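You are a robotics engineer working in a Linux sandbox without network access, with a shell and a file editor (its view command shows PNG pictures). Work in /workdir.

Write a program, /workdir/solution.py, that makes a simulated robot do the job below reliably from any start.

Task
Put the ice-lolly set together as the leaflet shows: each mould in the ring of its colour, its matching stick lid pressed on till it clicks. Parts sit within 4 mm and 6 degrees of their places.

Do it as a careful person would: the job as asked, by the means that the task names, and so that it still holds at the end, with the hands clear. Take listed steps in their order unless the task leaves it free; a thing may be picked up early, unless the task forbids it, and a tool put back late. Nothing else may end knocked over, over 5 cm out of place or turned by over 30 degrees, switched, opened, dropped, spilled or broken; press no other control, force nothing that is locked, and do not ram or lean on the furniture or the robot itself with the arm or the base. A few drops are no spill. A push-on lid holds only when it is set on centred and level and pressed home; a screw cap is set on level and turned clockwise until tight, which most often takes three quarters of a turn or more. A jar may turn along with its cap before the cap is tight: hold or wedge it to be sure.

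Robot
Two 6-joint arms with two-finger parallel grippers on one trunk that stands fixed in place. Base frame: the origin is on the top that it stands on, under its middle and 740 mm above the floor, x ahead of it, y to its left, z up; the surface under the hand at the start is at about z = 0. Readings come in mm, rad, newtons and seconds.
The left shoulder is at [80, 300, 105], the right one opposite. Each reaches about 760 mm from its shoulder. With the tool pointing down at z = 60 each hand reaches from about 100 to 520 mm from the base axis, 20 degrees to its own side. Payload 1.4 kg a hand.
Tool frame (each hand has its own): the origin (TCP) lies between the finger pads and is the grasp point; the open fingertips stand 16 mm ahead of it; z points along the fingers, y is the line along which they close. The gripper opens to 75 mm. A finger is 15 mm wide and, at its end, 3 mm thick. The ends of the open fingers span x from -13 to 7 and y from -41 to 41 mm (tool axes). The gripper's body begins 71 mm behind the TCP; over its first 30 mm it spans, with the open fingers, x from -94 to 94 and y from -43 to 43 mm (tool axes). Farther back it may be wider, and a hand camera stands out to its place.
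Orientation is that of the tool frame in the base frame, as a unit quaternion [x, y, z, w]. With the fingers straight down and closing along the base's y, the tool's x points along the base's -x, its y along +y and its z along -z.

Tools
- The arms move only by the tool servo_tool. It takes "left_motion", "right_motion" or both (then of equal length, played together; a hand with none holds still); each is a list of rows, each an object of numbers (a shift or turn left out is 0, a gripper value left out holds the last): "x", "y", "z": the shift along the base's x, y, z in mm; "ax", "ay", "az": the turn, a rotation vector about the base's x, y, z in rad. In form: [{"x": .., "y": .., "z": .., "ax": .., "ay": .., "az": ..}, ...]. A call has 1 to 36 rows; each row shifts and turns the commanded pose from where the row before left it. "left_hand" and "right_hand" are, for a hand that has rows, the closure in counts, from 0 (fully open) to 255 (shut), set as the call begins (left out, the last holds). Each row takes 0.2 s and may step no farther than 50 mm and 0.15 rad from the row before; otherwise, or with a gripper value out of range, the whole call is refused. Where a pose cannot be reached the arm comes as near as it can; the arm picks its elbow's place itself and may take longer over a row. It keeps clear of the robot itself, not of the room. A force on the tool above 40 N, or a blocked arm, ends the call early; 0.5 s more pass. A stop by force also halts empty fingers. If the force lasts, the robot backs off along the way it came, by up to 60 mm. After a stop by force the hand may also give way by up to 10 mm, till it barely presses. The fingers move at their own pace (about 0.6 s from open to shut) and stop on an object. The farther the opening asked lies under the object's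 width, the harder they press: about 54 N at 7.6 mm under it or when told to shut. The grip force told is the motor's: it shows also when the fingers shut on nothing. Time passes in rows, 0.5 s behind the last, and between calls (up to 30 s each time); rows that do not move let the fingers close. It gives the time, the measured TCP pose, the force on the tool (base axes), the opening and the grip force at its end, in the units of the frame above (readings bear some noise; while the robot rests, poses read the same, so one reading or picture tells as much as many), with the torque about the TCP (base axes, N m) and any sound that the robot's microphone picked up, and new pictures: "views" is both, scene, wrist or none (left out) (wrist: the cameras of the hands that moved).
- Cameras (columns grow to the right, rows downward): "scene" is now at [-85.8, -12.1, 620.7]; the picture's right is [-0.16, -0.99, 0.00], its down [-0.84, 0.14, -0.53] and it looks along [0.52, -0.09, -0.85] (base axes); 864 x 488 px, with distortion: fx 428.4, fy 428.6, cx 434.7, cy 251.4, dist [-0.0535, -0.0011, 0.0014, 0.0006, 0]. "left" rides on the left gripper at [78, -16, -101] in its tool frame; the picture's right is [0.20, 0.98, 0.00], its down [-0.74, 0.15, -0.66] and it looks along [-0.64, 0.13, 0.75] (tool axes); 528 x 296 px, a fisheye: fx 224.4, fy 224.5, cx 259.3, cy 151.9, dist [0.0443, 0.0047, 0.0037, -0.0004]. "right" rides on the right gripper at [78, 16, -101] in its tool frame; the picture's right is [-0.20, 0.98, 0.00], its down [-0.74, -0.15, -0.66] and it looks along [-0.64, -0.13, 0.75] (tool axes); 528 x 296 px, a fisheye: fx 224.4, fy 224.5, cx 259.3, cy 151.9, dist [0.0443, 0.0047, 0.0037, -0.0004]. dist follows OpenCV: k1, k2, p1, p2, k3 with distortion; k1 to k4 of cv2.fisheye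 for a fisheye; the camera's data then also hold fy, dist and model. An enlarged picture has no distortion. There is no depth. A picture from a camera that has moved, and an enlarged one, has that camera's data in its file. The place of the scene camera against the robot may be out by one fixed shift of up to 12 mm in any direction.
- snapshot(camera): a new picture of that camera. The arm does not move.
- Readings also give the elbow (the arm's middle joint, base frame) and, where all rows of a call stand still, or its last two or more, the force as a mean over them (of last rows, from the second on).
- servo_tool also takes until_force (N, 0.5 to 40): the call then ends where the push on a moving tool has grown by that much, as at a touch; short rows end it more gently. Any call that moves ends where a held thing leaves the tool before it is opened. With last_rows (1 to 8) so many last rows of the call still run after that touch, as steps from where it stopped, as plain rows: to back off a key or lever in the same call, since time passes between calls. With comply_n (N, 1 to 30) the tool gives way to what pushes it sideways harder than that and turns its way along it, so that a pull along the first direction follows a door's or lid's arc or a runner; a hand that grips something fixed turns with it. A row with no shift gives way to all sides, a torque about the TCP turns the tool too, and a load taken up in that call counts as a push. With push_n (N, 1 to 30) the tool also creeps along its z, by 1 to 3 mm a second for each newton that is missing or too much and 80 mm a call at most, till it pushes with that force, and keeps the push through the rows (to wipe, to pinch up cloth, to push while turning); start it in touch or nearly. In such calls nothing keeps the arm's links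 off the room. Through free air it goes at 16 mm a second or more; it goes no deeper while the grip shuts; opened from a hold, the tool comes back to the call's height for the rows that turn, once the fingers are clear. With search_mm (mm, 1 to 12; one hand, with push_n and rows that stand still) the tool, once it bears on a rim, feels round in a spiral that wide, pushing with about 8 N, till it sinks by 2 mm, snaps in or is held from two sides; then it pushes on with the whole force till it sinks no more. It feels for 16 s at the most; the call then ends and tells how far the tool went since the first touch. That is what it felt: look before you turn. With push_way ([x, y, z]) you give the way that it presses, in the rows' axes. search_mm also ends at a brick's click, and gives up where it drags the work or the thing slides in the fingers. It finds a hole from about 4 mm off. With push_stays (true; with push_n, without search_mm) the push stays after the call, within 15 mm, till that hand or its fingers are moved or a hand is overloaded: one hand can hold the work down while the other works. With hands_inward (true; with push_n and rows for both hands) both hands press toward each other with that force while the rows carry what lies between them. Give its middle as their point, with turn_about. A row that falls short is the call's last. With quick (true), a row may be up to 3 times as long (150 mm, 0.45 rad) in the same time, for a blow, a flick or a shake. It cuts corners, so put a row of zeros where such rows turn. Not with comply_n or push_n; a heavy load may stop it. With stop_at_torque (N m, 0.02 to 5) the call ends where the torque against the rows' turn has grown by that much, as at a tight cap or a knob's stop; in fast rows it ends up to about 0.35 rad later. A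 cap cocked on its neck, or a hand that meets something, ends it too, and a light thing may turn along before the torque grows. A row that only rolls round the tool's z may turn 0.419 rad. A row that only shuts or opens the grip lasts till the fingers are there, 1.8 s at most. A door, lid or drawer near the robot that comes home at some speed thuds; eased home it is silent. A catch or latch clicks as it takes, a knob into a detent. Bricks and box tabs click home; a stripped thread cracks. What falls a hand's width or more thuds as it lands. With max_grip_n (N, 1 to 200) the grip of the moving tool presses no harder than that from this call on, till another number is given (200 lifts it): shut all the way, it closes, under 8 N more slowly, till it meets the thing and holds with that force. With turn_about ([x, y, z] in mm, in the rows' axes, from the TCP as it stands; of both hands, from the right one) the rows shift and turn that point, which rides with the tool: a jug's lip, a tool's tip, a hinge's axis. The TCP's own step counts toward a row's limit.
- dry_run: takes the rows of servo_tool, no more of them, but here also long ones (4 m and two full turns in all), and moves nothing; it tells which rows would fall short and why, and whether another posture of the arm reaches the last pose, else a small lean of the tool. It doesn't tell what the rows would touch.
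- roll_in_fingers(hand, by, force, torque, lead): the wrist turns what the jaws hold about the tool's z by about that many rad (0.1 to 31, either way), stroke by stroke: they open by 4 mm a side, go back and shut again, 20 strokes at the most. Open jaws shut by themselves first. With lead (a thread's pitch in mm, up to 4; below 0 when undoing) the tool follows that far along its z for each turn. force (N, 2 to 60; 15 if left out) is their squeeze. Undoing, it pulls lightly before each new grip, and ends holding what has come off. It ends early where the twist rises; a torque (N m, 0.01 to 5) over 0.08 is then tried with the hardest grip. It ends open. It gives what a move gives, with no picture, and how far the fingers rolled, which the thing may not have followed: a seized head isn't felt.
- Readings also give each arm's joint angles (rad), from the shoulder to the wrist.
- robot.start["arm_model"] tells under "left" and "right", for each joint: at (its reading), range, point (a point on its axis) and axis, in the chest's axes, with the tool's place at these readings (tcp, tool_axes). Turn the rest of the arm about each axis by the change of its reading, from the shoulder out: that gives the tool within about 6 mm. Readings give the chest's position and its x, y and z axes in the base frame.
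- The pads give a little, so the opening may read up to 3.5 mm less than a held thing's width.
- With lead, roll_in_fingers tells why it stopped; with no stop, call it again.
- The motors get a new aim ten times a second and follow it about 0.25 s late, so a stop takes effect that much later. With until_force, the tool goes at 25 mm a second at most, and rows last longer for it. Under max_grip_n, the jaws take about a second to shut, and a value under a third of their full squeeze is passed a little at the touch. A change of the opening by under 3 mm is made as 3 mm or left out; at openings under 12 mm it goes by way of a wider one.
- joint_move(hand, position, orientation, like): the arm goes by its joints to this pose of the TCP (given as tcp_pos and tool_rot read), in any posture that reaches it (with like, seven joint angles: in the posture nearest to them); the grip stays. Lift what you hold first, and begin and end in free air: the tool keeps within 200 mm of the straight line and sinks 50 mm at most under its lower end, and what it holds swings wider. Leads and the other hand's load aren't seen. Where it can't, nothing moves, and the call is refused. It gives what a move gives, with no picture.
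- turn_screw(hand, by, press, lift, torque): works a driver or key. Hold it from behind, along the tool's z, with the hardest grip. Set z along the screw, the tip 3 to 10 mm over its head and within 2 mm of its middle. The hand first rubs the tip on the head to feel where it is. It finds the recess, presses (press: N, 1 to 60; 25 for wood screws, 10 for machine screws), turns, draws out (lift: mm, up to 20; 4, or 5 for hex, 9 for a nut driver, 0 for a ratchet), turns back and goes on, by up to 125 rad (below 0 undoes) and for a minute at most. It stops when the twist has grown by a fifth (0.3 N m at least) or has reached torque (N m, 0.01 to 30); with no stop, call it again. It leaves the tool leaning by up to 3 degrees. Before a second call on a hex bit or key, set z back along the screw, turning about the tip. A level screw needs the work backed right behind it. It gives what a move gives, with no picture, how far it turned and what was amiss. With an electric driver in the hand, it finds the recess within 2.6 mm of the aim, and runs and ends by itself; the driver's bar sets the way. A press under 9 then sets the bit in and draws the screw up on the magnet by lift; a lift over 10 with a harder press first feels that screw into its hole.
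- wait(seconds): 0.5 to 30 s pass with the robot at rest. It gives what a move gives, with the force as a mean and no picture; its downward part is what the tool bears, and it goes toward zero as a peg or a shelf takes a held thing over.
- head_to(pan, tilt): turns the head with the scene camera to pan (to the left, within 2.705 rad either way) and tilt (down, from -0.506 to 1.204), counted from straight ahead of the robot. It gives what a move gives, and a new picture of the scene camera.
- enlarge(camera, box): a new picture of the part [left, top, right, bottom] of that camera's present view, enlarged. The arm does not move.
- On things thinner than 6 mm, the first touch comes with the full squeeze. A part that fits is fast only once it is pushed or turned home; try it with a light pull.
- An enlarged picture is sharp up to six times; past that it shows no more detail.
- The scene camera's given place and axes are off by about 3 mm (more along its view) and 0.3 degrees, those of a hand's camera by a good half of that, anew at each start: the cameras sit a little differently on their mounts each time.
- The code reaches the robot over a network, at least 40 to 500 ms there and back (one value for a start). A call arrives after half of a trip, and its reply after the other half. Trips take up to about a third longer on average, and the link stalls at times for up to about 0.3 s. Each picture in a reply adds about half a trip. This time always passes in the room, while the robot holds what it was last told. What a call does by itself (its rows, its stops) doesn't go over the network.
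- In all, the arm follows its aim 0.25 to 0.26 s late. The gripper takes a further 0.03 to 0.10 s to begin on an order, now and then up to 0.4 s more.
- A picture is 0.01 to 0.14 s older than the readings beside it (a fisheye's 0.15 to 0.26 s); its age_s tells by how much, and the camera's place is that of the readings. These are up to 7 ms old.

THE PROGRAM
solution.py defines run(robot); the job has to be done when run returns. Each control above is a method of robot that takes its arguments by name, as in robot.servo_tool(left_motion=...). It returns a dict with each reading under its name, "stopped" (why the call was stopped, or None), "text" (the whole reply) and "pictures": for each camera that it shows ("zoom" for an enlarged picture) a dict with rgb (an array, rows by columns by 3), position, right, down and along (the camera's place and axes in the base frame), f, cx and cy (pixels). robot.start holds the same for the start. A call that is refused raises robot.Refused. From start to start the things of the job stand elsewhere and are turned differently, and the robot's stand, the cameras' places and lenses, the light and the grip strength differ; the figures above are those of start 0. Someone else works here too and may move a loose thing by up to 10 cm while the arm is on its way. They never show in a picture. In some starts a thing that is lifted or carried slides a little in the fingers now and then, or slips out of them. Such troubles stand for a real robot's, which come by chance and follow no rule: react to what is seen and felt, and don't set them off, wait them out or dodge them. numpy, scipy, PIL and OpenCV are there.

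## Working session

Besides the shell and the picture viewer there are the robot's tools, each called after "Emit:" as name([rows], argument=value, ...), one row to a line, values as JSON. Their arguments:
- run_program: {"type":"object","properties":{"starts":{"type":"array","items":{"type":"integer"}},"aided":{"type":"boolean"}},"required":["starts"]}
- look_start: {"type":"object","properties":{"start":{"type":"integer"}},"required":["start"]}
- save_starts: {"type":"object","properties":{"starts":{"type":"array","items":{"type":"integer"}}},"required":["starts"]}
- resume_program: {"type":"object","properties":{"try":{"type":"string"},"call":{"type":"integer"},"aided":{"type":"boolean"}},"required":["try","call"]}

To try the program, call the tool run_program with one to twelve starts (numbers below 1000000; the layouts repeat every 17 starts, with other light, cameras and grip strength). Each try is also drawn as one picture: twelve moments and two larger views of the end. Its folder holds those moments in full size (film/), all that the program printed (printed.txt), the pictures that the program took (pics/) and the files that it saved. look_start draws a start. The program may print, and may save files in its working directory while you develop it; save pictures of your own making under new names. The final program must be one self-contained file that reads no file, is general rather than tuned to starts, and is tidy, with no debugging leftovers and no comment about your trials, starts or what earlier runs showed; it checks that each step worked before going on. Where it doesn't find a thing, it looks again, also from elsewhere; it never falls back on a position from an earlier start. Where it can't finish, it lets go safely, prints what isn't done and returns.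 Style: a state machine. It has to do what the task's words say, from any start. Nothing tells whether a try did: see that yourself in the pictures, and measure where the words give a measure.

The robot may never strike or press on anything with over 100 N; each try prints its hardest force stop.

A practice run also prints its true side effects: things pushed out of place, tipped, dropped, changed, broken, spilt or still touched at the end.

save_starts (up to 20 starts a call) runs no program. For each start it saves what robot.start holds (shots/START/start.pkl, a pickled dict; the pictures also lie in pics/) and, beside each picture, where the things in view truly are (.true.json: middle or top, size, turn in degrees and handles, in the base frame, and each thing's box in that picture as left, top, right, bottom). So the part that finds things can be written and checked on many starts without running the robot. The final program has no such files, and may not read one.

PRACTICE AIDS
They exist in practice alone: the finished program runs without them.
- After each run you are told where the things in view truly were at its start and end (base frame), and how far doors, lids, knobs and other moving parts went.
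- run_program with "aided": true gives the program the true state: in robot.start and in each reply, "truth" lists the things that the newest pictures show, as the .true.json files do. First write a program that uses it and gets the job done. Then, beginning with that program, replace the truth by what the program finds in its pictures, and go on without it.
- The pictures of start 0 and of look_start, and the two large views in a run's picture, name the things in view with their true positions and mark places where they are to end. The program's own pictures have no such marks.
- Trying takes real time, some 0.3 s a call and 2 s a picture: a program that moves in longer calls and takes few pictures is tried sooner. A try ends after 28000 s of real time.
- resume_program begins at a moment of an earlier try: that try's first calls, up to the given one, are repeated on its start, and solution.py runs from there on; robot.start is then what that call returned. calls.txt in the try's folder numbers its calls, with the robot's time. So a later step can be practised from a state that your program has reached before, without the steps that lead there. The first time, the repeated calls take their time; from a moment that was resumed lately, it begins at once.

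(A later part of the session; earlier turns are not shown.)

```bash
cd /workdir && cat src/p6_planning.py
```

```text
# ---------------------------------------------------------------------------
# Planning ways through free space
# ---------------------------------------------------------------------------

RANDOM = np.random.default_rng(0)
NOTHING = np.zeros((0, 3))
PARK = np.array([0.0, -0.7, 1.9, -0.6, 0.0, 0.0])


def shortest_way(nodes, free):
    """The nodes on the shortest free way from the first joint vector to the second, or None."""
    lengths = norm((nodes[:, None] - nodes) * (400, 450, 350, 220, 170, 100)) + 20
    checked = set()
    for _ in range(200):
        before = dijkstra(lengths, indices=1, return_predecessors=True)[1]
        if before[0] < 0:
            break
        way = [0]
        while way[-1] != 1:
            way.append(before[way[-1]])
        for a, b in zip(way, way[1:]):
            if (a, b) not in checked and not free(np.linspace(nodes[a], nodes[b], 3 + int(lengths[a, b] / 12))).all():
                lengths[a, b] = lengths[b, a] = 0
                break
            checked.add((a, b))
        else:
            return nodes[way[1:]]
    return None


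# The robot refuses to come nearer to its own mast and links than this.
MAST_GUARD = (None, Round([(560, 64), (60, 64)]), MODELS["robot"][0][2])
LINK_GUARD = 15.0


class Space:
    """What one arm has to keep clear of."""

    def __init__(self, arm, members):
        self.arm, self.members, self.obstacles = arm, members, Obstacles(members)

    def plus(self, members):
        return Space(self.arm, self.members + members)

    def own_gaps(self, frames, points):
        return np.minimum(UPPER_LINK.distance(apply(inv(frames[1]), points)),
                          PEDESTAL.distance(apply(inv(frames[0]), points)))

    def gaps(self, q, opening, enough):
        """The least gap round the arm at each joint vector."""
        centres, radii, frames = self.arm.spheres(q, opening)
        own = self.own_gaps(frames, centres[:, len(LINKS):]) - radii[len(LINKS):] - LINK_GUARD
        return np.minimum(self.obstacles.clearance(centres, radii, enough), own.min(-1))

    def load_gaps(self, q, load, enough):
        """The least gap round the points that the hand carries."""
        if len(load) == 0:
            return np.full(len(q), float(enough))
        frames = self.arm.frames(q)
        points = apply(frames[-1], load)
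        return np.minimum(self.obstacles.clearance(points, 0.0, enough), self.own_gaps(frames, points).min(-1))

    def travel(self, goal, load=NOTHING, margin=25.0):
        """Corners of a way to a joint vector. Near both ends it may be as tight as the ends are."""
        arm = self.arm
        ends = np.array([arm.target, goal])
        probes = np.array([(0, 0, 0), (90, 0, -110), (-90, 0, -70)])

        def gaps(q):
            return np.minimum(self.gaps(q, arm.opening, margin), self.load_gaps(q, load, margin))

        end_gaps, end_points = gaps(ends), apply(arm.tool(ends), probes)
        end_gaps, least_room = np.minimum(end_gaps, 0.8 * end_gaps), min(0.0, arm.solve(arm.tool(ends))[1].min())

        def free(q):
            tools = arm.tool(q)
            away = norm(apply(tools, probes)[:, None] - end_points).min(-1)
            needed = np.minimum(share * margin, (end_gaps + 0.15 * share ** 2 * away).min(-1)) - 0.5
            return (gaps(q) >= needed) & (arm.solve(tools)[1] > least_room - 1e-6)

        def inside(q):
            return np.clip(q, JOINT_LOW + 0.04, JOINT_HIGH - 0.04)

        lifted = [inside(arm.solve(shifted(arm.tool(ends), height * EZ))[0]) for height in (30, 65, 110, 170)]
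        raised = np.vstack([ends, *lifted, *(inside(ends - (0, turn, 0, 0, 0, 0)) for turn in (0.15, 0.4))])
        for share, spread in ((1.0, 0.0), (1.0, 0.25), (0.7, 0.12), (0.7, 0.5), (0.45, 0.12), (0.45, 0.35)):
            a, b = raised[RANDOM.integers(len(raised), size=(2, 160))]
            nodes = inside(a + RANDOM.uniform(0, 1, a.shape) ** 2 * (b - a) + RANDOM.normal(0, spread, a.shape))
            way = shortest_way(np.vstack([raised, nodes[free(nodes)][:35]]) if spread else raised, free)
            if way is not None:
                return way
        raise Trouble(f"the {arm.hand} arm finds no free way")

    def lookouts(self, points, margin):
        """Free postures, and how large (1 at 200 mm, 0 if not at all) each point shows to the hand's camera."""
        arm = self.arm
        q = RANDOM.uniform((-1.4, -0.8, 0.8, -0.3, -1.1, -1.9), (1.4, 1.2, 2.5, 1.45, 1.1, 1.9), (40000, 6))
        tools = arm.tool(q)
        keep = (tools[:, 2, 3] > 60) & (tools[:, 2, 3] < 330) & (tools[:, 2, 2] < -0.2)
        q, cameras = q[keep], arm.camera(q[keep])
        x, y, z = np.moveaxis(apply(inv(cameras), points), -1, 0)
        beside_gripper = y < -0.1 * z
        seen = (np.abs(x) < 1.2 * z) & (y > -0.68 * z) & beside_gripper & (z > 140) & (z < 400)
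        size = seen * 200 / np.maximum(norm(np.stack([x, y, z], -1)), 170)
        keep = np.argsort(-size.sum(1))[:900]
        keep = keep[(self.gaps(q[keep], OPEN, margin) >= margin) & (arm.solve(arm.tool(q[keep]))[1] > 0.05)]
        q, size, eyes = q[keep], size[keep], cameras[keep, :3, 3]
        rows, columns = np.nonzero(size)
        line = points[columns, None] + unit(eyes[rows] - points[columns])[:, None] * np.arange(10, 140, 6.0)[:, None]
        size[rows, columns] *= self.obstacles.clearance(line, 0.0, 3.0) >= 3
        return q, size


# ---------------------------------------------------------------------------
# Planning how to take a part and how to put it down
# ---------------------------------------------------------------------------

# Where a part may be held: height along its axis, width, and how much less sure that hold is.
HOLDS = {"mould": ((-7, 42, 0.0), (-36, 36, 0.3)),
         "lid": ((16, 16, 0.0), (22, 16, 0.0), (28, 16, 0.2), (1, 43, 0.7), (-28, 8, 0.5)),
         "plate": ((20, 8, 0.0), (23, 8, 0.2))}
SPARE_OPENING = 14.0
SIDES = spin(2, np.arange(24) * np.pi / 12)


class Grips:
    """Tool poses in a part's frame, with the part's width there and the risk of each."""

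    def __init__(self, poses, widths, risks):
        self.poses, self.widths, self.risks = np.array(poses), np.array(widths, float), np.array(risks, float)
        self.lean = np.arctan2(-self.poses[:, 2, 0], -self.poses[:, 2, 2])


def all_grips(arm, kind):
    """The grips at which the gripper touches the part only with its pads. A lean above 0 has the camera low."""
    part = Thing(kind, HERE)
    flips, depths = ((0.0,), (0, 5, 9)) if part.shape else ((0.0, np.pi), (0,))
    leans = rad(np.arange(-157.5, 160, 7.5 if kind != "mould" else 15) - (7.5 if kind == "mould" else 0))
    rows = [(spin(2, flip) @ pose(height * EZ) @ spin(1, np.pi - lean) @ pose(-depth * EZ), width, risk + (depth / 13) ** 2)
            for (height, width, risk), flip, depth, lean in product(HOLDS[kind], flips, depths, leans)]
    poses, widths, risks = (np.array(column) for column in zip(*rows))
    body = Obstacles(part.placed())
    gaps = [body.clearance(apply(poses, arm.gripper_points(widths + spare)), arm.gripper[:, 3], 5.0) for spare in (4, SPARE_OPENING)]
    keep = np.minimum(*gaps) > 1.6
    return Grips(poses[keep], widths[keep], risks[keep])


def seating_risks(kind, grips):
    """How much each grip adds to the risk of seating the part. Seen from straight above, a part hides its seat."""
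    risks = ((grips.lean - rad(30)) / rad(55 if kind == "lid" else 80)) ** 2
    risks += 3.0 * (np.abs(grips.lean + rad(37)) < rad(20)) * (kind != "plate")
    return np.where((grips.widths == 16) | (kind != "lid"), risks, np.inf)


def crowding(gap, room):
    """The risk of a pose that leaves the arm that gap (mm) and its joints that room (rad)."""
    return (3.5 / (np.maximum(gap, 0.5) + 1)) ** 2 + 30 * np.maximum(0.5 - gap, 0) + (0.07 / room) ** 2


class Stance:
    """A tool pose on a part, with the corners of the ways out of it for the empty and the loaded hand.

    With a stroke, the fingers do not close but rake the part along by that shift.
    """

    def __init__(self, space, part, part_T, tool, width, least_opening, stroke=None):
        self.space, self.arm, self.part_T, self.tool = space, space.arm, part_T, tool
        self.width, self.least_opening, self.rakes = width, least_opening, stroke is not None
        self.around = space.plus(part.placed(part_T))
        self.empty = way_out(self.around, tool, least_opening, NOTHING, False)
        if self.rakes:
            onward = self.empty and way_out(space, shifted(tool, stroke), width, NOTHING, False)
            self.loaded = onward and [stroke] + [stroke + shift for shift in onward]
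        else:
            load, upright = apply(inv(tool) @ part_T, part.skin()), part_T[2, 2] > 0.93
            self.loaded = self.empty and way_out(space, tool, width, load, upright)

    def __bool__(self):
        return bool(self.loaded)

    def opening(self):
        """The opening that leaves the fingers as far from other things as from the part."""
        q, _ = along(self.arm, self.tool, self.empty)
        extras = [extra for extra in (18, 12, 6) if self.around.gaps(q, self.least_opening + extra, 2.0).min() > 1.5
                  and self.space.gaps(q, self.least_opening + extra, 15.0).min() >= extra / 2 + 3 and not self.rakes]
        return self.least_opening + max(extras, default=0)

    def is_free(self):
        q, room = along(self.arm, self.tool, self.empty)
        return room.min() > 0.005 and self.space.gaps(q, self.arm.opening, 2.0).min() > -0.5


class Place:
    """A part at one pose, with the risk of every grip from every side for one arm."""

    def __init__(self, space, part, T, grips, wanted=True):
        self.space, self.part, self.T, self.grips, self.stances = space, part, T, grips, {}
        arm = space.arm
        self.tools = T @ (SIDES if part.shape else SIDES[:1]) @ grips.poses[:, None]
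        self.risks = np.full(self.tools.shape[:2], np.inf)
        low = apply(self.tools, arm.gripper[[-1, -8, -10, -17, -19], :3])[..., 2].min(-1)
        grip, side = np.nonzero((low > 18) & np.reshape(wanted, (-1, 1)))
        q, room = arm.solve(self.tools[grip, side])
        grip, side, q, room = (column[room > 0.03] for column in (grip, side, q, room))
        if len(q):
            gap = space.gaps(q, grips.widths[grip] + SPARE_OPENING, 15.0)
            self.risks[grip, side] = np.where(gap > 0.5, crowding(gap, room), np.inf)

    def stance(self, grip):
        """The best side for a grip if it has ways out; if not, that side is struck off."""
        side = self.risks[grip].argmin()
        if (grip, side) not in self.stances:
            width = self.grips.widths[grip]
            self.stances[grip, side] = Stance(self.space, self.part, self.T, self.tools[grip, side], width, width + SPARE_OPENING)
        if not self.stances[grip, side]:
            self.risks[grip, side] = np.inf
        return self.stances[grip, side]


def along(arm, tool, way):
    """Solves the arm's joints for a tool that is shifted through the corners of a way."""
    shifts = np.vstack([dots(a, b, 7.0) for a, b in zip([0 * EZ] + way, way)])
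    return arm.solve(shifted(np.tile(tool, (len(shifts), 1, 1)), shifts))


def way_out(space, tool, opening, load, upright):
    """Shifts of the tool that lead into free space and are nowhere much tighter than the start."""
    back = -tool[:3, 2]
    turns = np.arctan2(back[1], back[0]) + np.array([0, 1, -1, 2, -2, 3, -3, 4]) * np.pi / 4
    level = np.c_[np.cos(turns), np.sin(turns), 0 * turns]
    if upright:
        ways = [[height * EZ] for height in (34, 50, 66, 82, 98)]
    elif len(load):
        ways = [[30 * EZ], [8 * EZ, 8 * EZ + 40 * back], [55 * EZ], [16 * EZ]]
        ways += [[3 * EZ, 3 * EZ + d * way, 18 * EZ + d * way] for d in (25, 55, 90) for way in level]
    else:
        ways = [[d * unit(back + up * EZ)] for d in (55, 75, 40) for up in (0, 1, 100)]
        ways += [[d * back, d * back + 35 * EZ] for d in (20, 45)]
        ways += [[d * way, d * way + 25 * back] for d in (30, 60) for way in level]
    for way in ways:
        q, room = along(space.arm, tool, way)
        if room.min() > 0.02:
            gaps = space.gaps(q, opening, 15.0)
            if gaps.min() > min(0.7 * gaps[0], 4.0) and gaps[-1] >= (8 if len(load) else 14):
                gaps = space.load_gaps(q, load, 15.0)
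                may_be_in_hole = upright and way[-1][2] < 60 and np.ptp(load, axis=0).max() < 150
                if (upright or gaps.min() > min(gaps[0], 0.0) - 0.7) and gaps[-1] > (12.5 if may_be_in_hole else 6):
                    return way
    return None


# Rougher holds for a part in a tight place: two heights along its axis between which it may be pinched, the
# distance from that axis, the width, and the least and the most that the closing line may slant along the axis.
PINCHES = {"mould": ((-10, -4, 0, 42, -20, 20), (-52, -22, 0, 36, -25, 25)), "plate": (),
           "lid": ((-46, -16, 0, 8, -35, 35), (12, 31, 0, 16, -35, 35), (1, 3, 0, 43, -15, 15),
                   (-2, -2, 18, 12, 60, 120), (-2, -2, 18, 12, -120, -60))}
STROKE = 60.0


def improved(rate, limits, strides):
    """Random trials within limits, each bettered in ever smaller steps. rate gives their risks and more."""
    low, high = np.array(limits, float).T
    best = RANDOM.uniform(low, high, (12000, len(low)))
    best = best[np.argsort(rate(*best.T)[0])[:16]]
    for scale in np.geomspace(1.5, 0.2, 10):
        changes = RANDOM.normal(0, scale, (30,) + best.shape) * strides * (np.arange(30) > 0)[:, None, None]
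        trials = np.clip(best + changes, low, high)
        best = trials[rate(*trials.reshape(-1, len(low)).T)[0].reshape(30, -1).argmin(0), np.arange(len(best))]
    return zip(*rate(*best.T))


def passage_risks(arm, stations):
    """The risk of each trial, given its stations: the space, the tool's pose and the opening at each."""
    solved = [arm.solve(tools) for _, tools, _ in stations]
    room = np.min([room for _, room in solved], 0)
    risks, good = np.full(len(room), np.inf), np.flatnonzero(room > 0.03)
    if len(good):
        gaps = [space.gaps(q[good], openings[good], 15.0) for (space, _, openings), (q, _) in zip(stations, solved)]
        risks[good] = crowding(np.min(gaps, 0), room[good])
    return risks


def pinches(space, part, low, high, radius, width, least, most):
    """Pinches of one sort, each as its risk and what makes up its stance."""
    arm, around, body = space.arm, space.plus(part.placed()), Obstacles(Thing(part.kind, HERE).placed())
    square, leeway = rad(most + least) / 2, rad(most - least) / 2

    def rate(height, side, skew, lean, depth, spare):
        def grips(slant):
            poses = spin(2, side) @ shifted(spin(0, slant) @ spin(1, lean), radius * EX + height[:, None] * EZ)
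            return shifted(poses, -depth[:, None] * poses[:, :3, 2])

        tools = part.T @ grips(square + skew * leeway)
        risks = passage_risks(arm, [(around, tools, width + spare), (space, tools, width + spare / 2), (space, tools, width + 0 * spare)])
        good = np.isfinite(risks)
        shut = body.clearance(apply(grips(square)[good], arm.gripper_points(width + 4.0)), arm.gripper[:, 3], 1.6)
        risks[good] += 30 * (1.6 - shut)
        return risks + skew ** 2 + (depth / 13) ** 2, tools, width + spare

    limits = ((low, high), (-4, 4), (-1, 1), (-4, 4), (-3, 11), (6, 34))
    return [(risk, space, tool, width, opening) for risk, tool, opening in improved(rate, limits, (2, 0.1, 0.2, 0.1, 2, 3))]


def rakes(space, part, way):
    """Strokes that put a fingertip behind a part and draw it along a level way, each given as for pinches."""
    arm, around, body = space.arm, space.plus(part.placed()), Obstacles(part.placed())
    tips = arm.gripper[:, 2] > -1

    def rate(x, y, z, heading, lean, roll, across):
        tools, opening = spin(2, heading) @ spin(1, lean) @ spin(2, roll), np.abs(across)
        tools = shifted(tools, part.middle() + np.c_[x, y, z] - 14 * tools[:, :3, 2] - across[:, None] / 2 * tools[:, :3, 1])
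        risks = passage_risks(arm, [(around, shifted(tools, -back * tools[:, :3, 2]), opening) for back in (0, 9, 20, 40)]
                              + [(space, shifted(tools, share * STROKE * way), opening) for share in (0.2, 0.5, 1.0)])
        good = np.isfinite(risks)
        fingertips = apply(tools[good], arm.gripper_points(opening[good])[:, tips])
        bite = body.clearance(fingertips[:, None] + np.arange(3, 25, 3.0)[:, None, None] * way, 0.0, 60.0).min(-1)
        risks[good] += 1.5 * np.maximum(bite + 5, 0)
        return risks, tools, opening

    limits = ((-55, 55), (-55, 55), (-20, 20), (-4, 4), (np.pi / 2, np.pi), (-4, 4), (-OPEN, OPEN))
    return [(risk, space, tool, opening, opening, STROKE * way)
            for risk, tool, opening in improved(rate, limits, (3, 3, 2, 0.1, 0.06, 0.1, 5))]


def squared(hold):
    """How a round part lies in the hand once the pads have turned it square to them."""
    axis, origin = hold[:3, 2], hold[:3, 3]
    square = axis * ((0, 1, 0) if abs(axis[1]) > 0.7 else (1, 0, 1))
    return turned(hold, turn_from_to(axis, square), origin + ((6 * EZ - origin) @ axis) * axis)


class Move:
    """One carry of a part: where it is taken and, if that is settled, where it is put."""

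    def __init__(self, risk, take, put):
        self.risk, self.take, self.put = risk, take, put


def best_move(starts, ends, extra, limit):
    """The least risky carry between two places, each given for both arms."""
    for _ in range(60):
        totals = [start.risks.min(1) + end.risks.min(1) + start.grips.risks + extra(start.grips) for start, end in zip(starts, ends)]
        k = int(np.argmin([total.min() for total in totals]))
        grip = totals[k].argmin()
        if not totals[k][grip] < limit:
            break
        take = starts[k].stance(grip)
        put = take and ends[k].stance(grip)
        if put:
            return Move(totals[k][grip], take, put)
    return None


RESTS = {"mould": [resting_pose("mould", 0, 0)] * 3 + [resting_pose("mould", 86.3, 0)], "plate": [pose(6 * EZ)],
         "lid": [resting_pose("lid", 71, 0), resting_pose("lid", 112.4, 0)]}


def free_spots(part, things, keep_off, eye):
    """Poses on the table or a board, well clear of everything and in sight of the scene camera."""
    faces = [thing.placed()[0] for thing in things if thing.kind in ("table", "mould rack", "lid rack")]
    others = Obstacles([member for member in members_of(things, part) + keep_off
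                        if all(member[1] is not face for _, face, _ in faces)])
    skin, rests = part.skin(14.0), RESTS[part.kind]
    middle = np.flatnonzero(norm(skin[:, :2]) < (np.inf if part.shape else 25))
    for x, y, yaw in RANDOM.uniform((130, -640, 0), (560, 520, 2 * np.pi), (6000, 3)):
        T = flat_pose(x, y, 0, yaw) @ rests[RANDOM.integers(len(rests))]
        table, *boards = [np.max(np.abs(apply(inv(F) @ T, skin) - face.middle)[:, :2] - face.half[:2], 1)
                          for _, face, F in faces]
        if table.max() < -60 and all(beyond[middle].max() < -10 or beyond.min() > 10 for beyond in boards):
            T = shifted(T, BOARD_TOP * any(beyond.min() < 0 for beyond in boards) * EZ)
            sight_line = part.middle(T) + np.outer(np.arange(30, 200, 8.0), unit(eye - part.middle(T)))
            if (others.clearance(apply(T, skin), 0.0, 25.0) >= (25 if part.shape else 12)
                    and others.clearance(sight_line, 0.0, 12.0) >= 12):
                yield T


REGRIP_RISK, GOOD_RISK, POOR_RISK, DEAD_END_RISK, WORST_RISK = 1.2, 2.5, 3.5, 9.0, 16.0


class Planner:
    """Chooses the next carry of a part, given everything on the table."""

    def __init__(self, arms, things):
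        self.arms, self.things = arms, things
        self.grips = {(arm, kind): all_grips(arm, kind) for arm in arms for kind in HOLDS}
        self.eye = None
        self.failed = []

    def space(self, arm, *without):
        other_arm = [member for other in self.arms if other is not arm for member in other.members()]
        return Space(arm, members_of(self.things, *without) + other_arm + [MAST_GUARD])

    def places(self, part, T, also=(), wanted=(True, True)):
        places = [Place(self.space(arm, part).plus(list(also)), part, T, self.grips[arm, part.kind], some)
                  for arm, some in zip(self.arms, wanted)]
        for place in places:
            place.risks += self.distrust(place.tools)
        return places

    def distrust(self, tools):
        """The added risk of tool poses like those with which a part could not be taken."""
        return sum(2.0 * (norm(tools[..., :3, :] @ (0, 0, -60, 1) - apply(tool, -60 * EZ)) < 25) for tool in self.failed)

    def to_seat(self, part, seat):
        """The carry to the seat or, if that is much safer, to a spot from which the seat is easily reached."""
        starts, ends = self.places(part, part.T), self.places(part, seat)
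        direct = best_move(starts, ends, lambda grips: seating_risks(part.kind, grips), WORST_RISK)
        if direct and direct.risk < GOOD_RISK:
            return direct
        risk = min(self.pick_risk(part), WORST_RISK)
        rough = risk > POOR_RISK and self.pinch(part, risk - REGRIP_RISK)
        return rough or self.aside(part, seat, [], direct.risk - REGRIP_RISK if direct else WORST_RISK) or direct

    def least_risky(self, part, trials, limit):
        for risk, space, *how in sorted(((risk + self.distrust(tool), space, tool, *rest) for risk, space, tool, *rest in trials),
                                        key=lambda trial: trial[0]):
            take = risk < limit and Stance(space, part, part.T, *how)
            if take:
                return Move(risk, take, None)
        return None

    def pinch(self, part, limit):
        """A rough hold with which a part can be got out of a tight place."""
        return self.least_risky(part, [trial for arm, sort in product(self.arms, PINCHES[part.kind])
                                       for trial in pinches(self.space(arm, part), part, *sort)], limit)

    def rake(self, part):
        """A stroke that draws a lying part which cannot be held toward a place where it can."""
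        others, skin, trials = Obstacles(members_of(self.things, part)), apply(part.T, part.skin()), []
        for way in SIDES[::3, :3, 0] if abs(part.T[2, 2]) < 0.8 else ():
            gaps = others.clearance(skin + np.arange(0, 100, 10.0)[:, None, None] * way, 0.0, 1.0)
            free = np.minimum.accumulate(gaps) > min(gaps[0], 0.0) - 1.5
            onward = min([WORST_RISK] + [self.pick_risk(part, T=shifted(part.T, 10 * k * way)) + k / 4 for k in (3, 6, 9) if free[k]])
            if onward < WORST_RISK:
                trials += [(risk + onward / 2, *how) for arm in self.arms for risk, *how in rakes(self.space(arm, part), part, way)]
        return self.least_risky(part, trials, WORST_RISK)

    def aside(self, part, seat, keep_off, limit=WORST_RISK):
        """The carry to a free spot for which the risk of this and the following carry is least."""
        starts, ends = self.places(part, part.T), self.places(part, seat)
        if not best_move(starts, starts, lambda grips: 0.0, 2 * limit):
            return None
        wanted = [np.isfinite(np.minimum(a.risks.min(1), b.risks.min(1))) for a, b in zip(starts, ends)]
        best = None
        for count, T in enumerate(free_spots(part, self.things, keep_off, self.eye)):
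            if count > (200 if limit > DEAD_END_RISK or not best else 70 if limit > GOOD_RISK else 0):
                break
            spots = self.places(part, T, keep_off, wanted)
            second = best_move(spots, ends, lambda grips: seating_risks(part.kind, grips), min(limit, DEAD_END_RISK))
            onward = second.risk if second else DEAD_END_RISK
            first = onward < limit and best_move(starts, spots, lambda grips: 0.0, limit - onward)
            if first:
                best, limit = first, first.risk + onward
        return best

    def pick_risk(self, part, also=(), T=None):
        places = self.places(part, part.T if T is None else T, also)
        move = best_move(places, places, lambda grips: 0.0, WORST_RISK)
        return move.risk if move else np.inf

    def stance_for(self, arm, part, hold, width, T, limit):
        """How the arm can put down at a pose a part that it holds in that way."""
        places = [Place(self.space(arm, part), part, T, Grips([inv(hold)], [width], [0.0]))]
        move = best_move(places, places, lambda grips: 0.0, 2 * limit)
        return move and move.put

    def set_down(self, arm, part, hold, width, seat):
        """Where the arm can lay down the part in its hand, if need be from a small height, to take it again."""
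        spots, ends = list(islice(free_spots(part, self.things, [], self.eye), 300)), self.places(part, seat)
        best, least = None, np.inf
        for height in (0, 4, 10):
            for T in spots:
                put = self.stance_for(arm, part, hold, width, shifted(T, height * EZ), GOOD_RISK if height < 10 else WORST_RISK)
                if put:
                    onward = best_move(self.places(part, T), ends, lambda grips: seating_risks(part.kind, grips), DEAD_END_RISK)
                    risk = height / 4 + (onward.risk if onward else DEAD_END_RISK + min(self.pick_risk(part, T=T), WORST_RISK))
                    if risk < least:
                        best, least = put, risk
                if least < GOOD_RISK + height / 4:
                    return best
        return best
```

Emit:
run_program(starts=[0,2,4,6,9,12,13], aided=true)

```text
start 0: the program ran to its end; ended at 270 s after 102 calls; force stops 0; side effects: lo yellow is still touched; picture: runs/030_start0/film.png
truly, at the start (base frame, mm): steel lolly stand middle [353.0, -59.0, 34.0], turned 92.0 degrees; white rack plate middle [246.0, -367.0, 25.0], turned -111.0 degrees; green lolly mould middle [490.0, 233.0, 51.0], turned -99.0 degrees; purple lolly mould middle [415.0, 225.0, 51.0], turned -90.0 degrees; orange lolly mould middle [503.0, 124.0, 51.0], turned 50.0 degrees; yellow lolly mould middle [131.0, 140.0, 19.0], turned 90.0 degrees; red lolly mould middle [245.0, 219.0, 51.0], turned 163.0 degrees; blue lolly mould middle [498.0, 307.0, 51.0], turned -89.0 degrees; blue stick lid middle [526.0, -132.0, 24.0], turned -152.0 degrees; yellow stick lid middle [555.0, -363.0, 24.0], turned -26.0 degrees; red stick lid middle [441.0, -552.0, 24.0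], turned -120.0 degrees; orange stick lid middle [414.0, -301.0, 56.0], turned -85.0 degrees; green stick lid middle [421.0, -381.0, 56.0], turned -85.0 degrees; purple stick lid middle [429.0, -460.0, 56.0], turned -85.0 degrees; left mould board middle [375.0, 225.0, 22.0], turned -90.0 degrees; small teal t-shirt middle [369.0, 449.0, 43.0], its own corners (two of the hem, then the upper outer ends) [[363.0, 514.0, 5.0], [372.0, 456.0, 5.0], [263.0, 413.0, 5.0], [444.0, 502.0, 5.0]], the middle of its top edge [347.0, 403.0, 12.0], 16% lying open
truly, at the end (base frame, mm): steel lolly stand middle [353.0, -59.0, 34.0], turned 92.0 degrees; white rack plate middle [354.0, -59.0, 67.0], turned 92.0 degrees; green lolly mould middle [490.0, 233.0, 51.0], turned -99.0 degrees; orange lolly mould middle [503.0, 124.0, 51.0], turned 50.0 degrees; yellow lolly mould middle [139.0, -229.0, 98.0], turned 112.0 degrees; blue lolly mould middle [498.0, 307.0, 51.0], turned -89.0 degrees; yellow stick lid middle [555.0, -363.0, 24.0], turned -26.0 degrees; red stick lid middle [441.0, -552.0, 24.0], turned -120.0 degrees; orange stick lid middle [414.0, -301.0, 56.0], turned -85.0 degrees; green stick lid middle [421.0, -381.0, 56.0], turned -85.0 degrees; purple stick lid middle [429.0, -460.0, 56.0], turned -85.0 degrees; right mould board middle [374.0, -385.0, 32.0], turned -85.0 degrees
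^^^^^^^^^^^^^^
  File "/workdir/core.py", line 485, in sample
    return cv2.remap(image, pixels[..., 0], pixels[..., 1], cv2.INTER_LINEAR, borderMode=cv2.BORDER_REPLICATE)
           ~~~~~~~~~^^^^^^^^^^^^^^^^^^^^^^^^^^^^^^^^^^^^^^^^^^^^^^^^^^^^^^^^^^^^^^^^^^^^^^^^^^^^^^^^^^^^^^^^^^
cv2.error: OpenCV(4.12.0) /io/opencv/modules/imgproc/src/imgwarp.cpp:1713: error: (-215:Assertion failed) dst.cols < SHRT_MAX && dst.rows < SHRT_MAX && src.cols < SHRT_MAX && src.rows < SHRT_MAX in function 'remap'


calls 102 undone 12 carries 4 troubles 0 real 183s cpu 23s

start 2: the program ran to its end; ended at 1112 s after 536 calls; force stops 0; side effects: none; picture: runs/030_start2/film.png
truly, at the start (base frame, mm): steel lolly stand middle [299.0, -79.0, 34.0], turned 76.0 degrees; white rack plate middle [255.0, -432.0, 25.0], turned 83.0 degrees; green lolly mould middle [528.0, 210.0, 51.0], turned -115.0 degrees; purple lolly mould middle [415.0, 225.0, 51.0], turned -90.0 degrees; orange lolly mould middle [511.0, 135.0, 51.0], turned -95.0 degrees; yellow lolly mould middle [266.0, 303.0, 51.0], turned 177.0 degrees; red lolly mould middle [245.0, 218.0, 51.0], turned 81.0 degrees; blue lolly mould middle [330.0, 145.0, 51.0], turned -90.0 degrees; blue stick lid middle [554.0, -152.0, 17.0], turned -128.0 degrees; yellow stick lid middle [494.0, -377.0, 56.0], turned -90.0 degrees; red stick lid middle [552.0, -438.0, 24.0], turned -24.0 degrees; orange stick lid middle [488.0, -110.0, 24.0], turned -173.0 degrees; green stick lid middle [419.0, -378.0, 56.0], turned -90.0 degrees; purple stick lid middle [467.0, -536.0, 24.0], turned -24.0 degrees; left mould board middle [375.0, 225.0, 22.0], turned -90.0 degrees; small teal t-shirt middle [369.0, 449.0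, 43.0], its own corners (two of the hem, then the upper outer ends) [[363.0, 514.0, 5.0], [372.0, 456.0, 5.0], [263.0, 413.0, 5.0], [444.0, 502.0, 5.0]], the middle of its top edge [347.0, 403.0, 12.0], 16% lying open
truly, at the end (base frame, mm): steel lolly stand middle [299.0, -79.0, 34.0], turned 76.0 degrees; white rack plate middle [298.0, -79.0, 67.0], turned 76.0 degrees; green lolly mould middle [329.0, -152.0, 55.0], turned -179.0 degrees; purple lolly mould middle [358.0, -27.0, 55.0], turned -128.0 degrees; orange lolly mould middle [254.0, -69.0, 55.0], turned 147.0 degrees; yellow lolly mould middle [270.0, -5.0, 55.0], turned 61.0 degrees; red lolly mould middle [239.0, -130.0, 55.0], turned -38.0 degrees; blue lolly mould middle [342.0, -91.0, 55.0], turned -119.0 degrees; blue stick lid middle [342.0, -91.0, 89.0], turned -83.0 degrees; yellow stick lid middle [270.0, -5.0, 89.0], turned -90.0 degrees; red stick lid middle [239.0, -130.0, 89.0], turned -92.0 degrees; orange stick lid middle [254.0, -69.0, 89.0], turned -56.0 degrees; green stick lid middle [329.0, -152.0, 89.0], turned -47.0 degrees; purple stick lid middle [358.0, -27.0, 89.0], turned 64.0 degrees
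calls 536 undone 0 carries 21 troubles 4 real 703s cpu 67s

start 4: the program ran to its end; ended at 948 s after 493 calls; force stops 0; side effects: none; picture: runs/030_start4/film.png
truly, at the start (base frame, mm): steel lolly stand middle [376.0, -162.0, 34.0], turned -145.0 degrees; white rack plate middle [249.0, -478.0, 25.0], turned 110.0 degrees; green lolly mould middle [415.0, 205.0, 51.0], turned -90.0 degrees; purple lolly mould middle [488.0, 108.0, 51.0], turned -165.0 degrees; orange lolly mould middle [415.0, 45.0, 51.0], turned -90.0 degrees; yellow lolly mould middle [330.0, 205.0, 51.0], turned -90.0 degrees; red lolly mould middle [244.0, 202.0, 51.0], turned -163.0 degrees; blue lolly mould middle [495.0, 181.0, 51.0], turned 52.0 degrees; blue stick lid middle [545.0, -233.0, 24.0], turned -82.0 degrees; yellow stick lid middle [580.0, -459.0, 17.0], turned 73.0 degrees; red stick lid middle [497.0, -565.0, 56.0], turned -90.0 degrees; orange stick lid middle [422.0, -405.0, 56.0], turned -90.0 degrees; green stick lid middle [422.0, -485.0, 56.0], turned -90.0 degrees; purple stick lid middle [422.0, -565.0, 56.0], turned -90.0 degrees; small teal t-shirt middle [366.0, 349.0, 42.0], its own corners (two of the hem, then the upper outer ends) [[363.0, 414.0, 5.0], [372.0, 356.0, 5.0], [263.0, 313.0, 5.0], [444.0, 402.0, 5.0]], the middle of its top edge [346.0, 303.0, 12.0], 17% lying open; washing basket middle [355.0, 355.0, 45.0], turned 180.0 degrees
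truly, at the end (base frame, mm): steel lolly stand middle [376.0, -162.0, 34.0], turned -145.0 degrees; white rack plate middle [376.0, -162.0, 67.0], turned -145.0 degrees; green lolly mould middle [401.0, -89.0, 55.0], turned 156.0 degrees; purple lolly mould middle [298.0, -162.0, 55.0], turned 140.0 degrees; orange lolly mould middle [403.0, -200.0, 55.0], turned -136.0 degrees; yellow lolly mould middle [350.0, -237.0, 55.0], turned -87.0 degrees; red lolly mould middle [455.0, -164.0, 55.0], turned 132.0 degrees; blue lolly mould middle [349.0, -126.0, 55.0], turned -10.0 degrees; blue stick lid middle [349.0, -126.0, 89.0], turned -133.0 degrees; yellow stick lid middle [350.0, -237.0, 89.0], turned -59.0 degrees; red stick lid middle [455.0, -164.0, 89.0], turned -38.0 degrees; orange stick lid middle [403.0, -200.0, 89.0], turned -64.0 degrees; green stick lid middle [401.0, -89.0, 89.0], turned -29.0 degrees; purple stick lid middle [298.0, -162.0, 89.0], turned -31.0 degrees
calls 493 undone 0 carries 16 troubles 2 real 613s cpu 42s

start 6: the program ran to its end; ended at 1189 s after 546 calls; force stops 0; side effects: none; picture: runs/030_start6/film.png
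truly, at the start (base frame, mm): steel lolly stand middle [329.0, 45.0, 34.0], turned -26.0 degrees; white rack plate middle [269.0, -388.0, 25.0], turned -80.0 degrees; green lolly mould middle [483.0, 336.0, 51.0], turned -59.0 degrees; purple lolly mould middle [415.0, 325.0, 51.0], turned -90.0 degrees; orange lolly mould middle [515.0, 208.0, 51.0], turned 155.0 degrees; yellow lolly mould middle [257.0, 266.0, 51.0], turned 123.0 degrees; red lolly mould middle [265.0, 419.0, 51.0], turned -145.0 degrees; blue lolly mould middle [330.0, 245.0, 51.0], turned -90.0 degrees; blue stick lid middle [555.0, -106.0, 24.0], turned 81.0 degrees; yellow stick lid middle [482.0, -294.0, 56.0], turned -91.0 degrees; red stick lid middle [414.0, -521.0, 24.0], turned 132.0 degrees; orange stick lid middle [517.0, 31.0, 24.0], turned 2.0 degrees; green stick lid middle [407.0, -293.0, 56.0], turned -91.0 degrees; purple stick lid middle [404.0, -487.0, 24.0], turned -109.0 degrees; right mould board middle [360.0, -292.0, 32.0], turned -91.0 degrees; left mould board middle [375.0, 325.0, 22.0], turned -90.0 degrees
truly, at the end (base frame, mm): steel lolly stand middle [329.0, 45.0, 34.0], turned -26.0 degrees; white rack plate middle [330.0, 45.0, 67.0], turned -26.0 degrees; green lolly mould middle [253.0, 31.0, 55.0], turned -120.0 degrees; purple lolly mould middle [369.0, -25.0, 55.0], turned -130.0 degrees; orange lolly mould middle [350.0, 85.0, 55.0], turned 169.0 degrees; yellow lolly mould middle [408.0, 59.0, 55.0], turned 163.0 degrees; red lolly mould middle [293.0, 115.0, 55.0], turned 103.0 degrees; blue lolly mould middle [311.0, 4.0, 55.0], turned -114.0 degrees; blue stick lid middle [311.0, 4.0, 89.0], turned 69.0 degrees; yellow stick lid middle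 [408.0, 59.0, 89.0], turned -36.0 degrees; red stick lid middle [293.0, 115.0, 89.0], turned -180.0 degrees; orange stick lid middle [350.0, 85.0, 89.0], turned -34.0 degrees; green stick lid middle [253.0, 31.0, 89.0], turned -34.0 degrees; purple stick lid middle [369.0, -25.0, 89.0], turned 122.0 degrees
calls 546 undone 0 carries 19 troubles 5 real 755s cpu 67s

start 9: the program ran to its end; ended at 1284 s after 635 calls; force stops 0; side effects: none; picture: runs/030_start9/film.png
truly, at the start (base frame, mm): steel lolly stand middle [303.0, -173.0, 34.0], turned -151.0 degrees; white rack plate middle [226.0, -482.0, 25.0], turned -87.0 degrees; green lolly mould middle [447.0, 206.0, 51.0], turned 13.0 degrees; purple lolly mould middle [499.0, 131.0, 51.0], turned 0.0 degrees; orange lolly mould middle [483.0, 19.0, 51.0], turned 164.0 degrees; yellow lolly mould middle [217.0, 218.0, 51.0], turned 111.0 degrees; red lolly mould middle [209.0, 74.0, 51.0], turned -18.0 degrees; blue lolly mould middle [301.0, 40.0, 51.0], turned -90.0 degrees; blue stick lid middle [471.0, -386.0, 56.0], turned -79.0 degrees; yellow stick lid middle [517.0, -624.0, 23.0], turned 0.0 degrees; red stick lid middle [501.0, -543.0, 56.0], turned -79.0 degrees; orange stick lid middle [352.0, -418.0, 32.0], turned -98.0 degrees; green stick lid middle [412.0, -478.0, 56.0], turned -79.0 degrees; purple stick lid middle [324.0, -690.0, 24.0], turned -30.0 degrees; small teal t-shirt middle [369.0, 349.0, 42.0], its own corners (two of the hem, then the upper outer ends) [[363.0, 414.0, 5.0], [372.0, 356.0, 5.0], [263.0, 313.0, 5.0], [444.0, 402.0, 5.0]], the middle of its top edge [347.0, 303.0, 12.0], 17% lying open; washing basket middle [355.0, 355.0, 45.0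], turned 180.0 degrees
truly, at the end (base frame, mm): steel lolly stand middle [303.0, -173.0, 34.0], turned -151.0 degrees; white rack plate middle [304.0, -172.0, 67.0], turned -151.0 degrees; green lolly mould middle [338.0, -102.0, 55.0], turned 19.0 degrees; purple lolly mould middle [226.0, -162.0, 55.0], turned -44.0 degrees; orange lolly mould middle [327.0, -213.0, 55.0], turned 127.0 degrees; yellow lolly mould middle [270.0, -245.0, 55.0], turned 4.0 degrees; red lolly mould middle [383.0, -182.0, 55.0], turned -36.0 degrees; blue lolly mould middle [282.0, -132.0, 55.0], turned -87.0 degrees; blue stick lid middle [282.0, -132.0, 89.0], turned -18.0 degrees; yellow stick lid middle [270.0, -245.0, 89.0], turned -97.0 degrees; red stick lid middle [383.0, -182.0, 89.0], turned -31.0 degrees; orange stick lid middle [327.0, -213.0, 89.0], turned -97.0 degrees; green stick lid middle [338.0, -102.0, 89.0], turned -15.0 degrees; purple stick lid middle [226.0, -162.0, 89.0], turned -97.0 degrees
calls 635 undone 0 carries 24 troubles 6 real 850s cpu 74s

start 12: the program ran to its end; ended at 1189 s after 583 calls; force stops 0; side effects: none; picture: runs/030_start12/film.png
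truly, at the start (base frame, mm): steel lolly stand middle [345.0, -80.0, 34.0], turned -90.0 degrees; white rack plate middle [256.0, -379.0, 25.0], turned 84.0 degrees; green lolly mould middle [415.0, 305.0, 51.0], turned -90.0 degrees; purple lolly mould middle [518.0, 199.0, 51.0], turned 50.0 degrees; orange lolly mould middle [492.0, 67.0, 43.0], turned 174.0 degrees; yellow lolly mould middle [269.0, 308.0, 51.0], turned 119.0 degrees; red lolly mould middle [265.0, 199.0, 51.0], turned -87.0 degrees; blue lolly mould middle [330.0, 145.0, 51.0], turned -90.0 degrees; blue stick lid middle [437.0, -198.0, 24.0], turned 158.0 degrees; yellow stick lid middle [255.0, -610.0, 24.0], turned -100.0 degrees; red stick lid middle [704.0, -522.0, 24.0], turned -65.0 degrees; orange stick lid middle [490.0, -110.0, 24.0], turned -109.0 degrees; green stick lid middle [384.0, -629.0, 24.0], turned 145.0 degrees; purple stick lid middle [422.0, -465.0, 56.0], turned -90.0 degrees; left mould board middle [375.0, 225.0, 22.0], turned -90.0 degrees; right mould board middle [375.0, -385.0, 32.0], turned -90.0 degrees
truly, at the end (base frame, mm): steel lolly stand middle [345.0, -80.0, 34.0], turned -90.0 degrees; white rack plate middle [345.0, -81.0, 67.0], turned -90.0 degrees; green lolly mould middle [299.0, -16.0, 55.0], turned -139.0 degrees; purple lolly mould middle [300.0, -145.0, 55.0], turned 21.0 degrees; orange lolly mould middle [392.0, -81.0, 55.0], turned 141.0 degrees; yellow lolly mould middle [390.0, -145.0, 55.0], turned 15.0 degrees; red lolly mould middle [389.0, -18.0, 55.0], turned -70.0 degrees; blue lolly mould middle [300.0, -82.0, 55.0], turned -105.0 degrees; blue stick lid middle [300.0, -82.0, 89.0], turned -50.0 degrees; yellow stick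 lid middle [390.0, -145.0, 89.0], turned -10.0 degrees; red stick lid middle [389.0, -18.0, 89.0], turned 43.0 degrees; orange stick lid middle [392.0, -81.0, 89.0], turned -151.0 degrees; green stick lid middle [299.0, -16.0, 89.0], turned 180.0 degrees; purple stick lid middle [300.0, -145.0, 89.0], turned -19.0 degrees
calls 583 undone 0 carries 22 troubles 3 real 748s cpu 68s

start 13: the program ran to its end; ended at 1436 s after 641 calls; force stops 0; side effects: none; picture: runs/030_start13/film.png
truly, at the start (base frame, mm): steel lolly stand middle [326.0, 43.0, 34.0], turned 178.0 degrees; white rack plate middle [235.0, -321.0, 25.0], turned -99.0 degrees; green lolly mould middle [468.0, 426.0, 51.0], turned 84.0 degrees; purple lolly mould middle [489.0, 337.0, 51.0], turned -72.0 degrees; orange lolly mould middle [499.0, 78.0, 43.0], turned -37.0 degrees; yellow lolly mould middle [276.0, 425.0, 51.0], turned 176.0 degrees; red lolly mould middle [254.0, 342.0, 51.0], turned -24.0 degrees; blue lolly mould middle [315.0, 136.0, 25.0], turned 127.0 degrees; blue stick lid middle [498.0, -104.0, 24.0], turned -131.0 degrees; yellow stick lid middle [418.0, -324.0, 32.0], turned -131.0 degrees; red stick lid middle [493.0, -397.0, 56.0], turned -94.0 degrees; orange stick lid middle [374.0, -185.0, 32.0], turned 92.0 degrees; green stick lid middle [357.0, -392.0, 32.0], turned -71.0 degrees; purple stick lid middle [418.0, -392.0, 56.0], turned -94.0 degrees; right mould board middle [377.0, -309.0, 32.0], turned -94.0 degrees; left mould board middle [375.0, 325.0, 22.0], turned -90.0 degrees
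truly, at the end (base frame, mm): steel lolly stand middle [326.0, 43.0, 34.0], turned 178.0 degrees; white rack plate middle [325.0, 43.0, 67.0], turned 178.0 degrees; green lolly mould middle [391.0, 87.0, 55.0], turned -3.0 degrees; purple lolly mould middle [262.0, 91.0, 55.0], turned -107.0 degrees; orange lolly mould middle [324.0, -3.0, 55.0], turned -39.0 degrees; yellow lolly mould middle [261.0, 0.0, 55.0], turned 43.0 degrees; red lolly mould middle [389.0, -5.0, 55.0], turned -17.0 degrees; blue lolly mould middle [326.0, 88.0, 55.0], turned -137.0 degrees; blue stick lid middle [326.0, 88.0, 89.0], turned -161.0 degrees; yellow stick lid middle [420.0, -326.0, 32.0], turned -140.0 degrees; red stick lid middle [389.0, -5.0, 89.0], turned -31.0 degrees; orange stick lid middle [324.0, -3.0, 89.0], turned -107.0 degrees; green stick lid middle [391.0, 87.0, 89.0], turned -179.0 degrees; purple stick lid middle [262.0, 91.0, 89.0], turned -19.0 degrees
calls 641 undone 1 carries 26 troubles 0 real 993s cpu 219s
```

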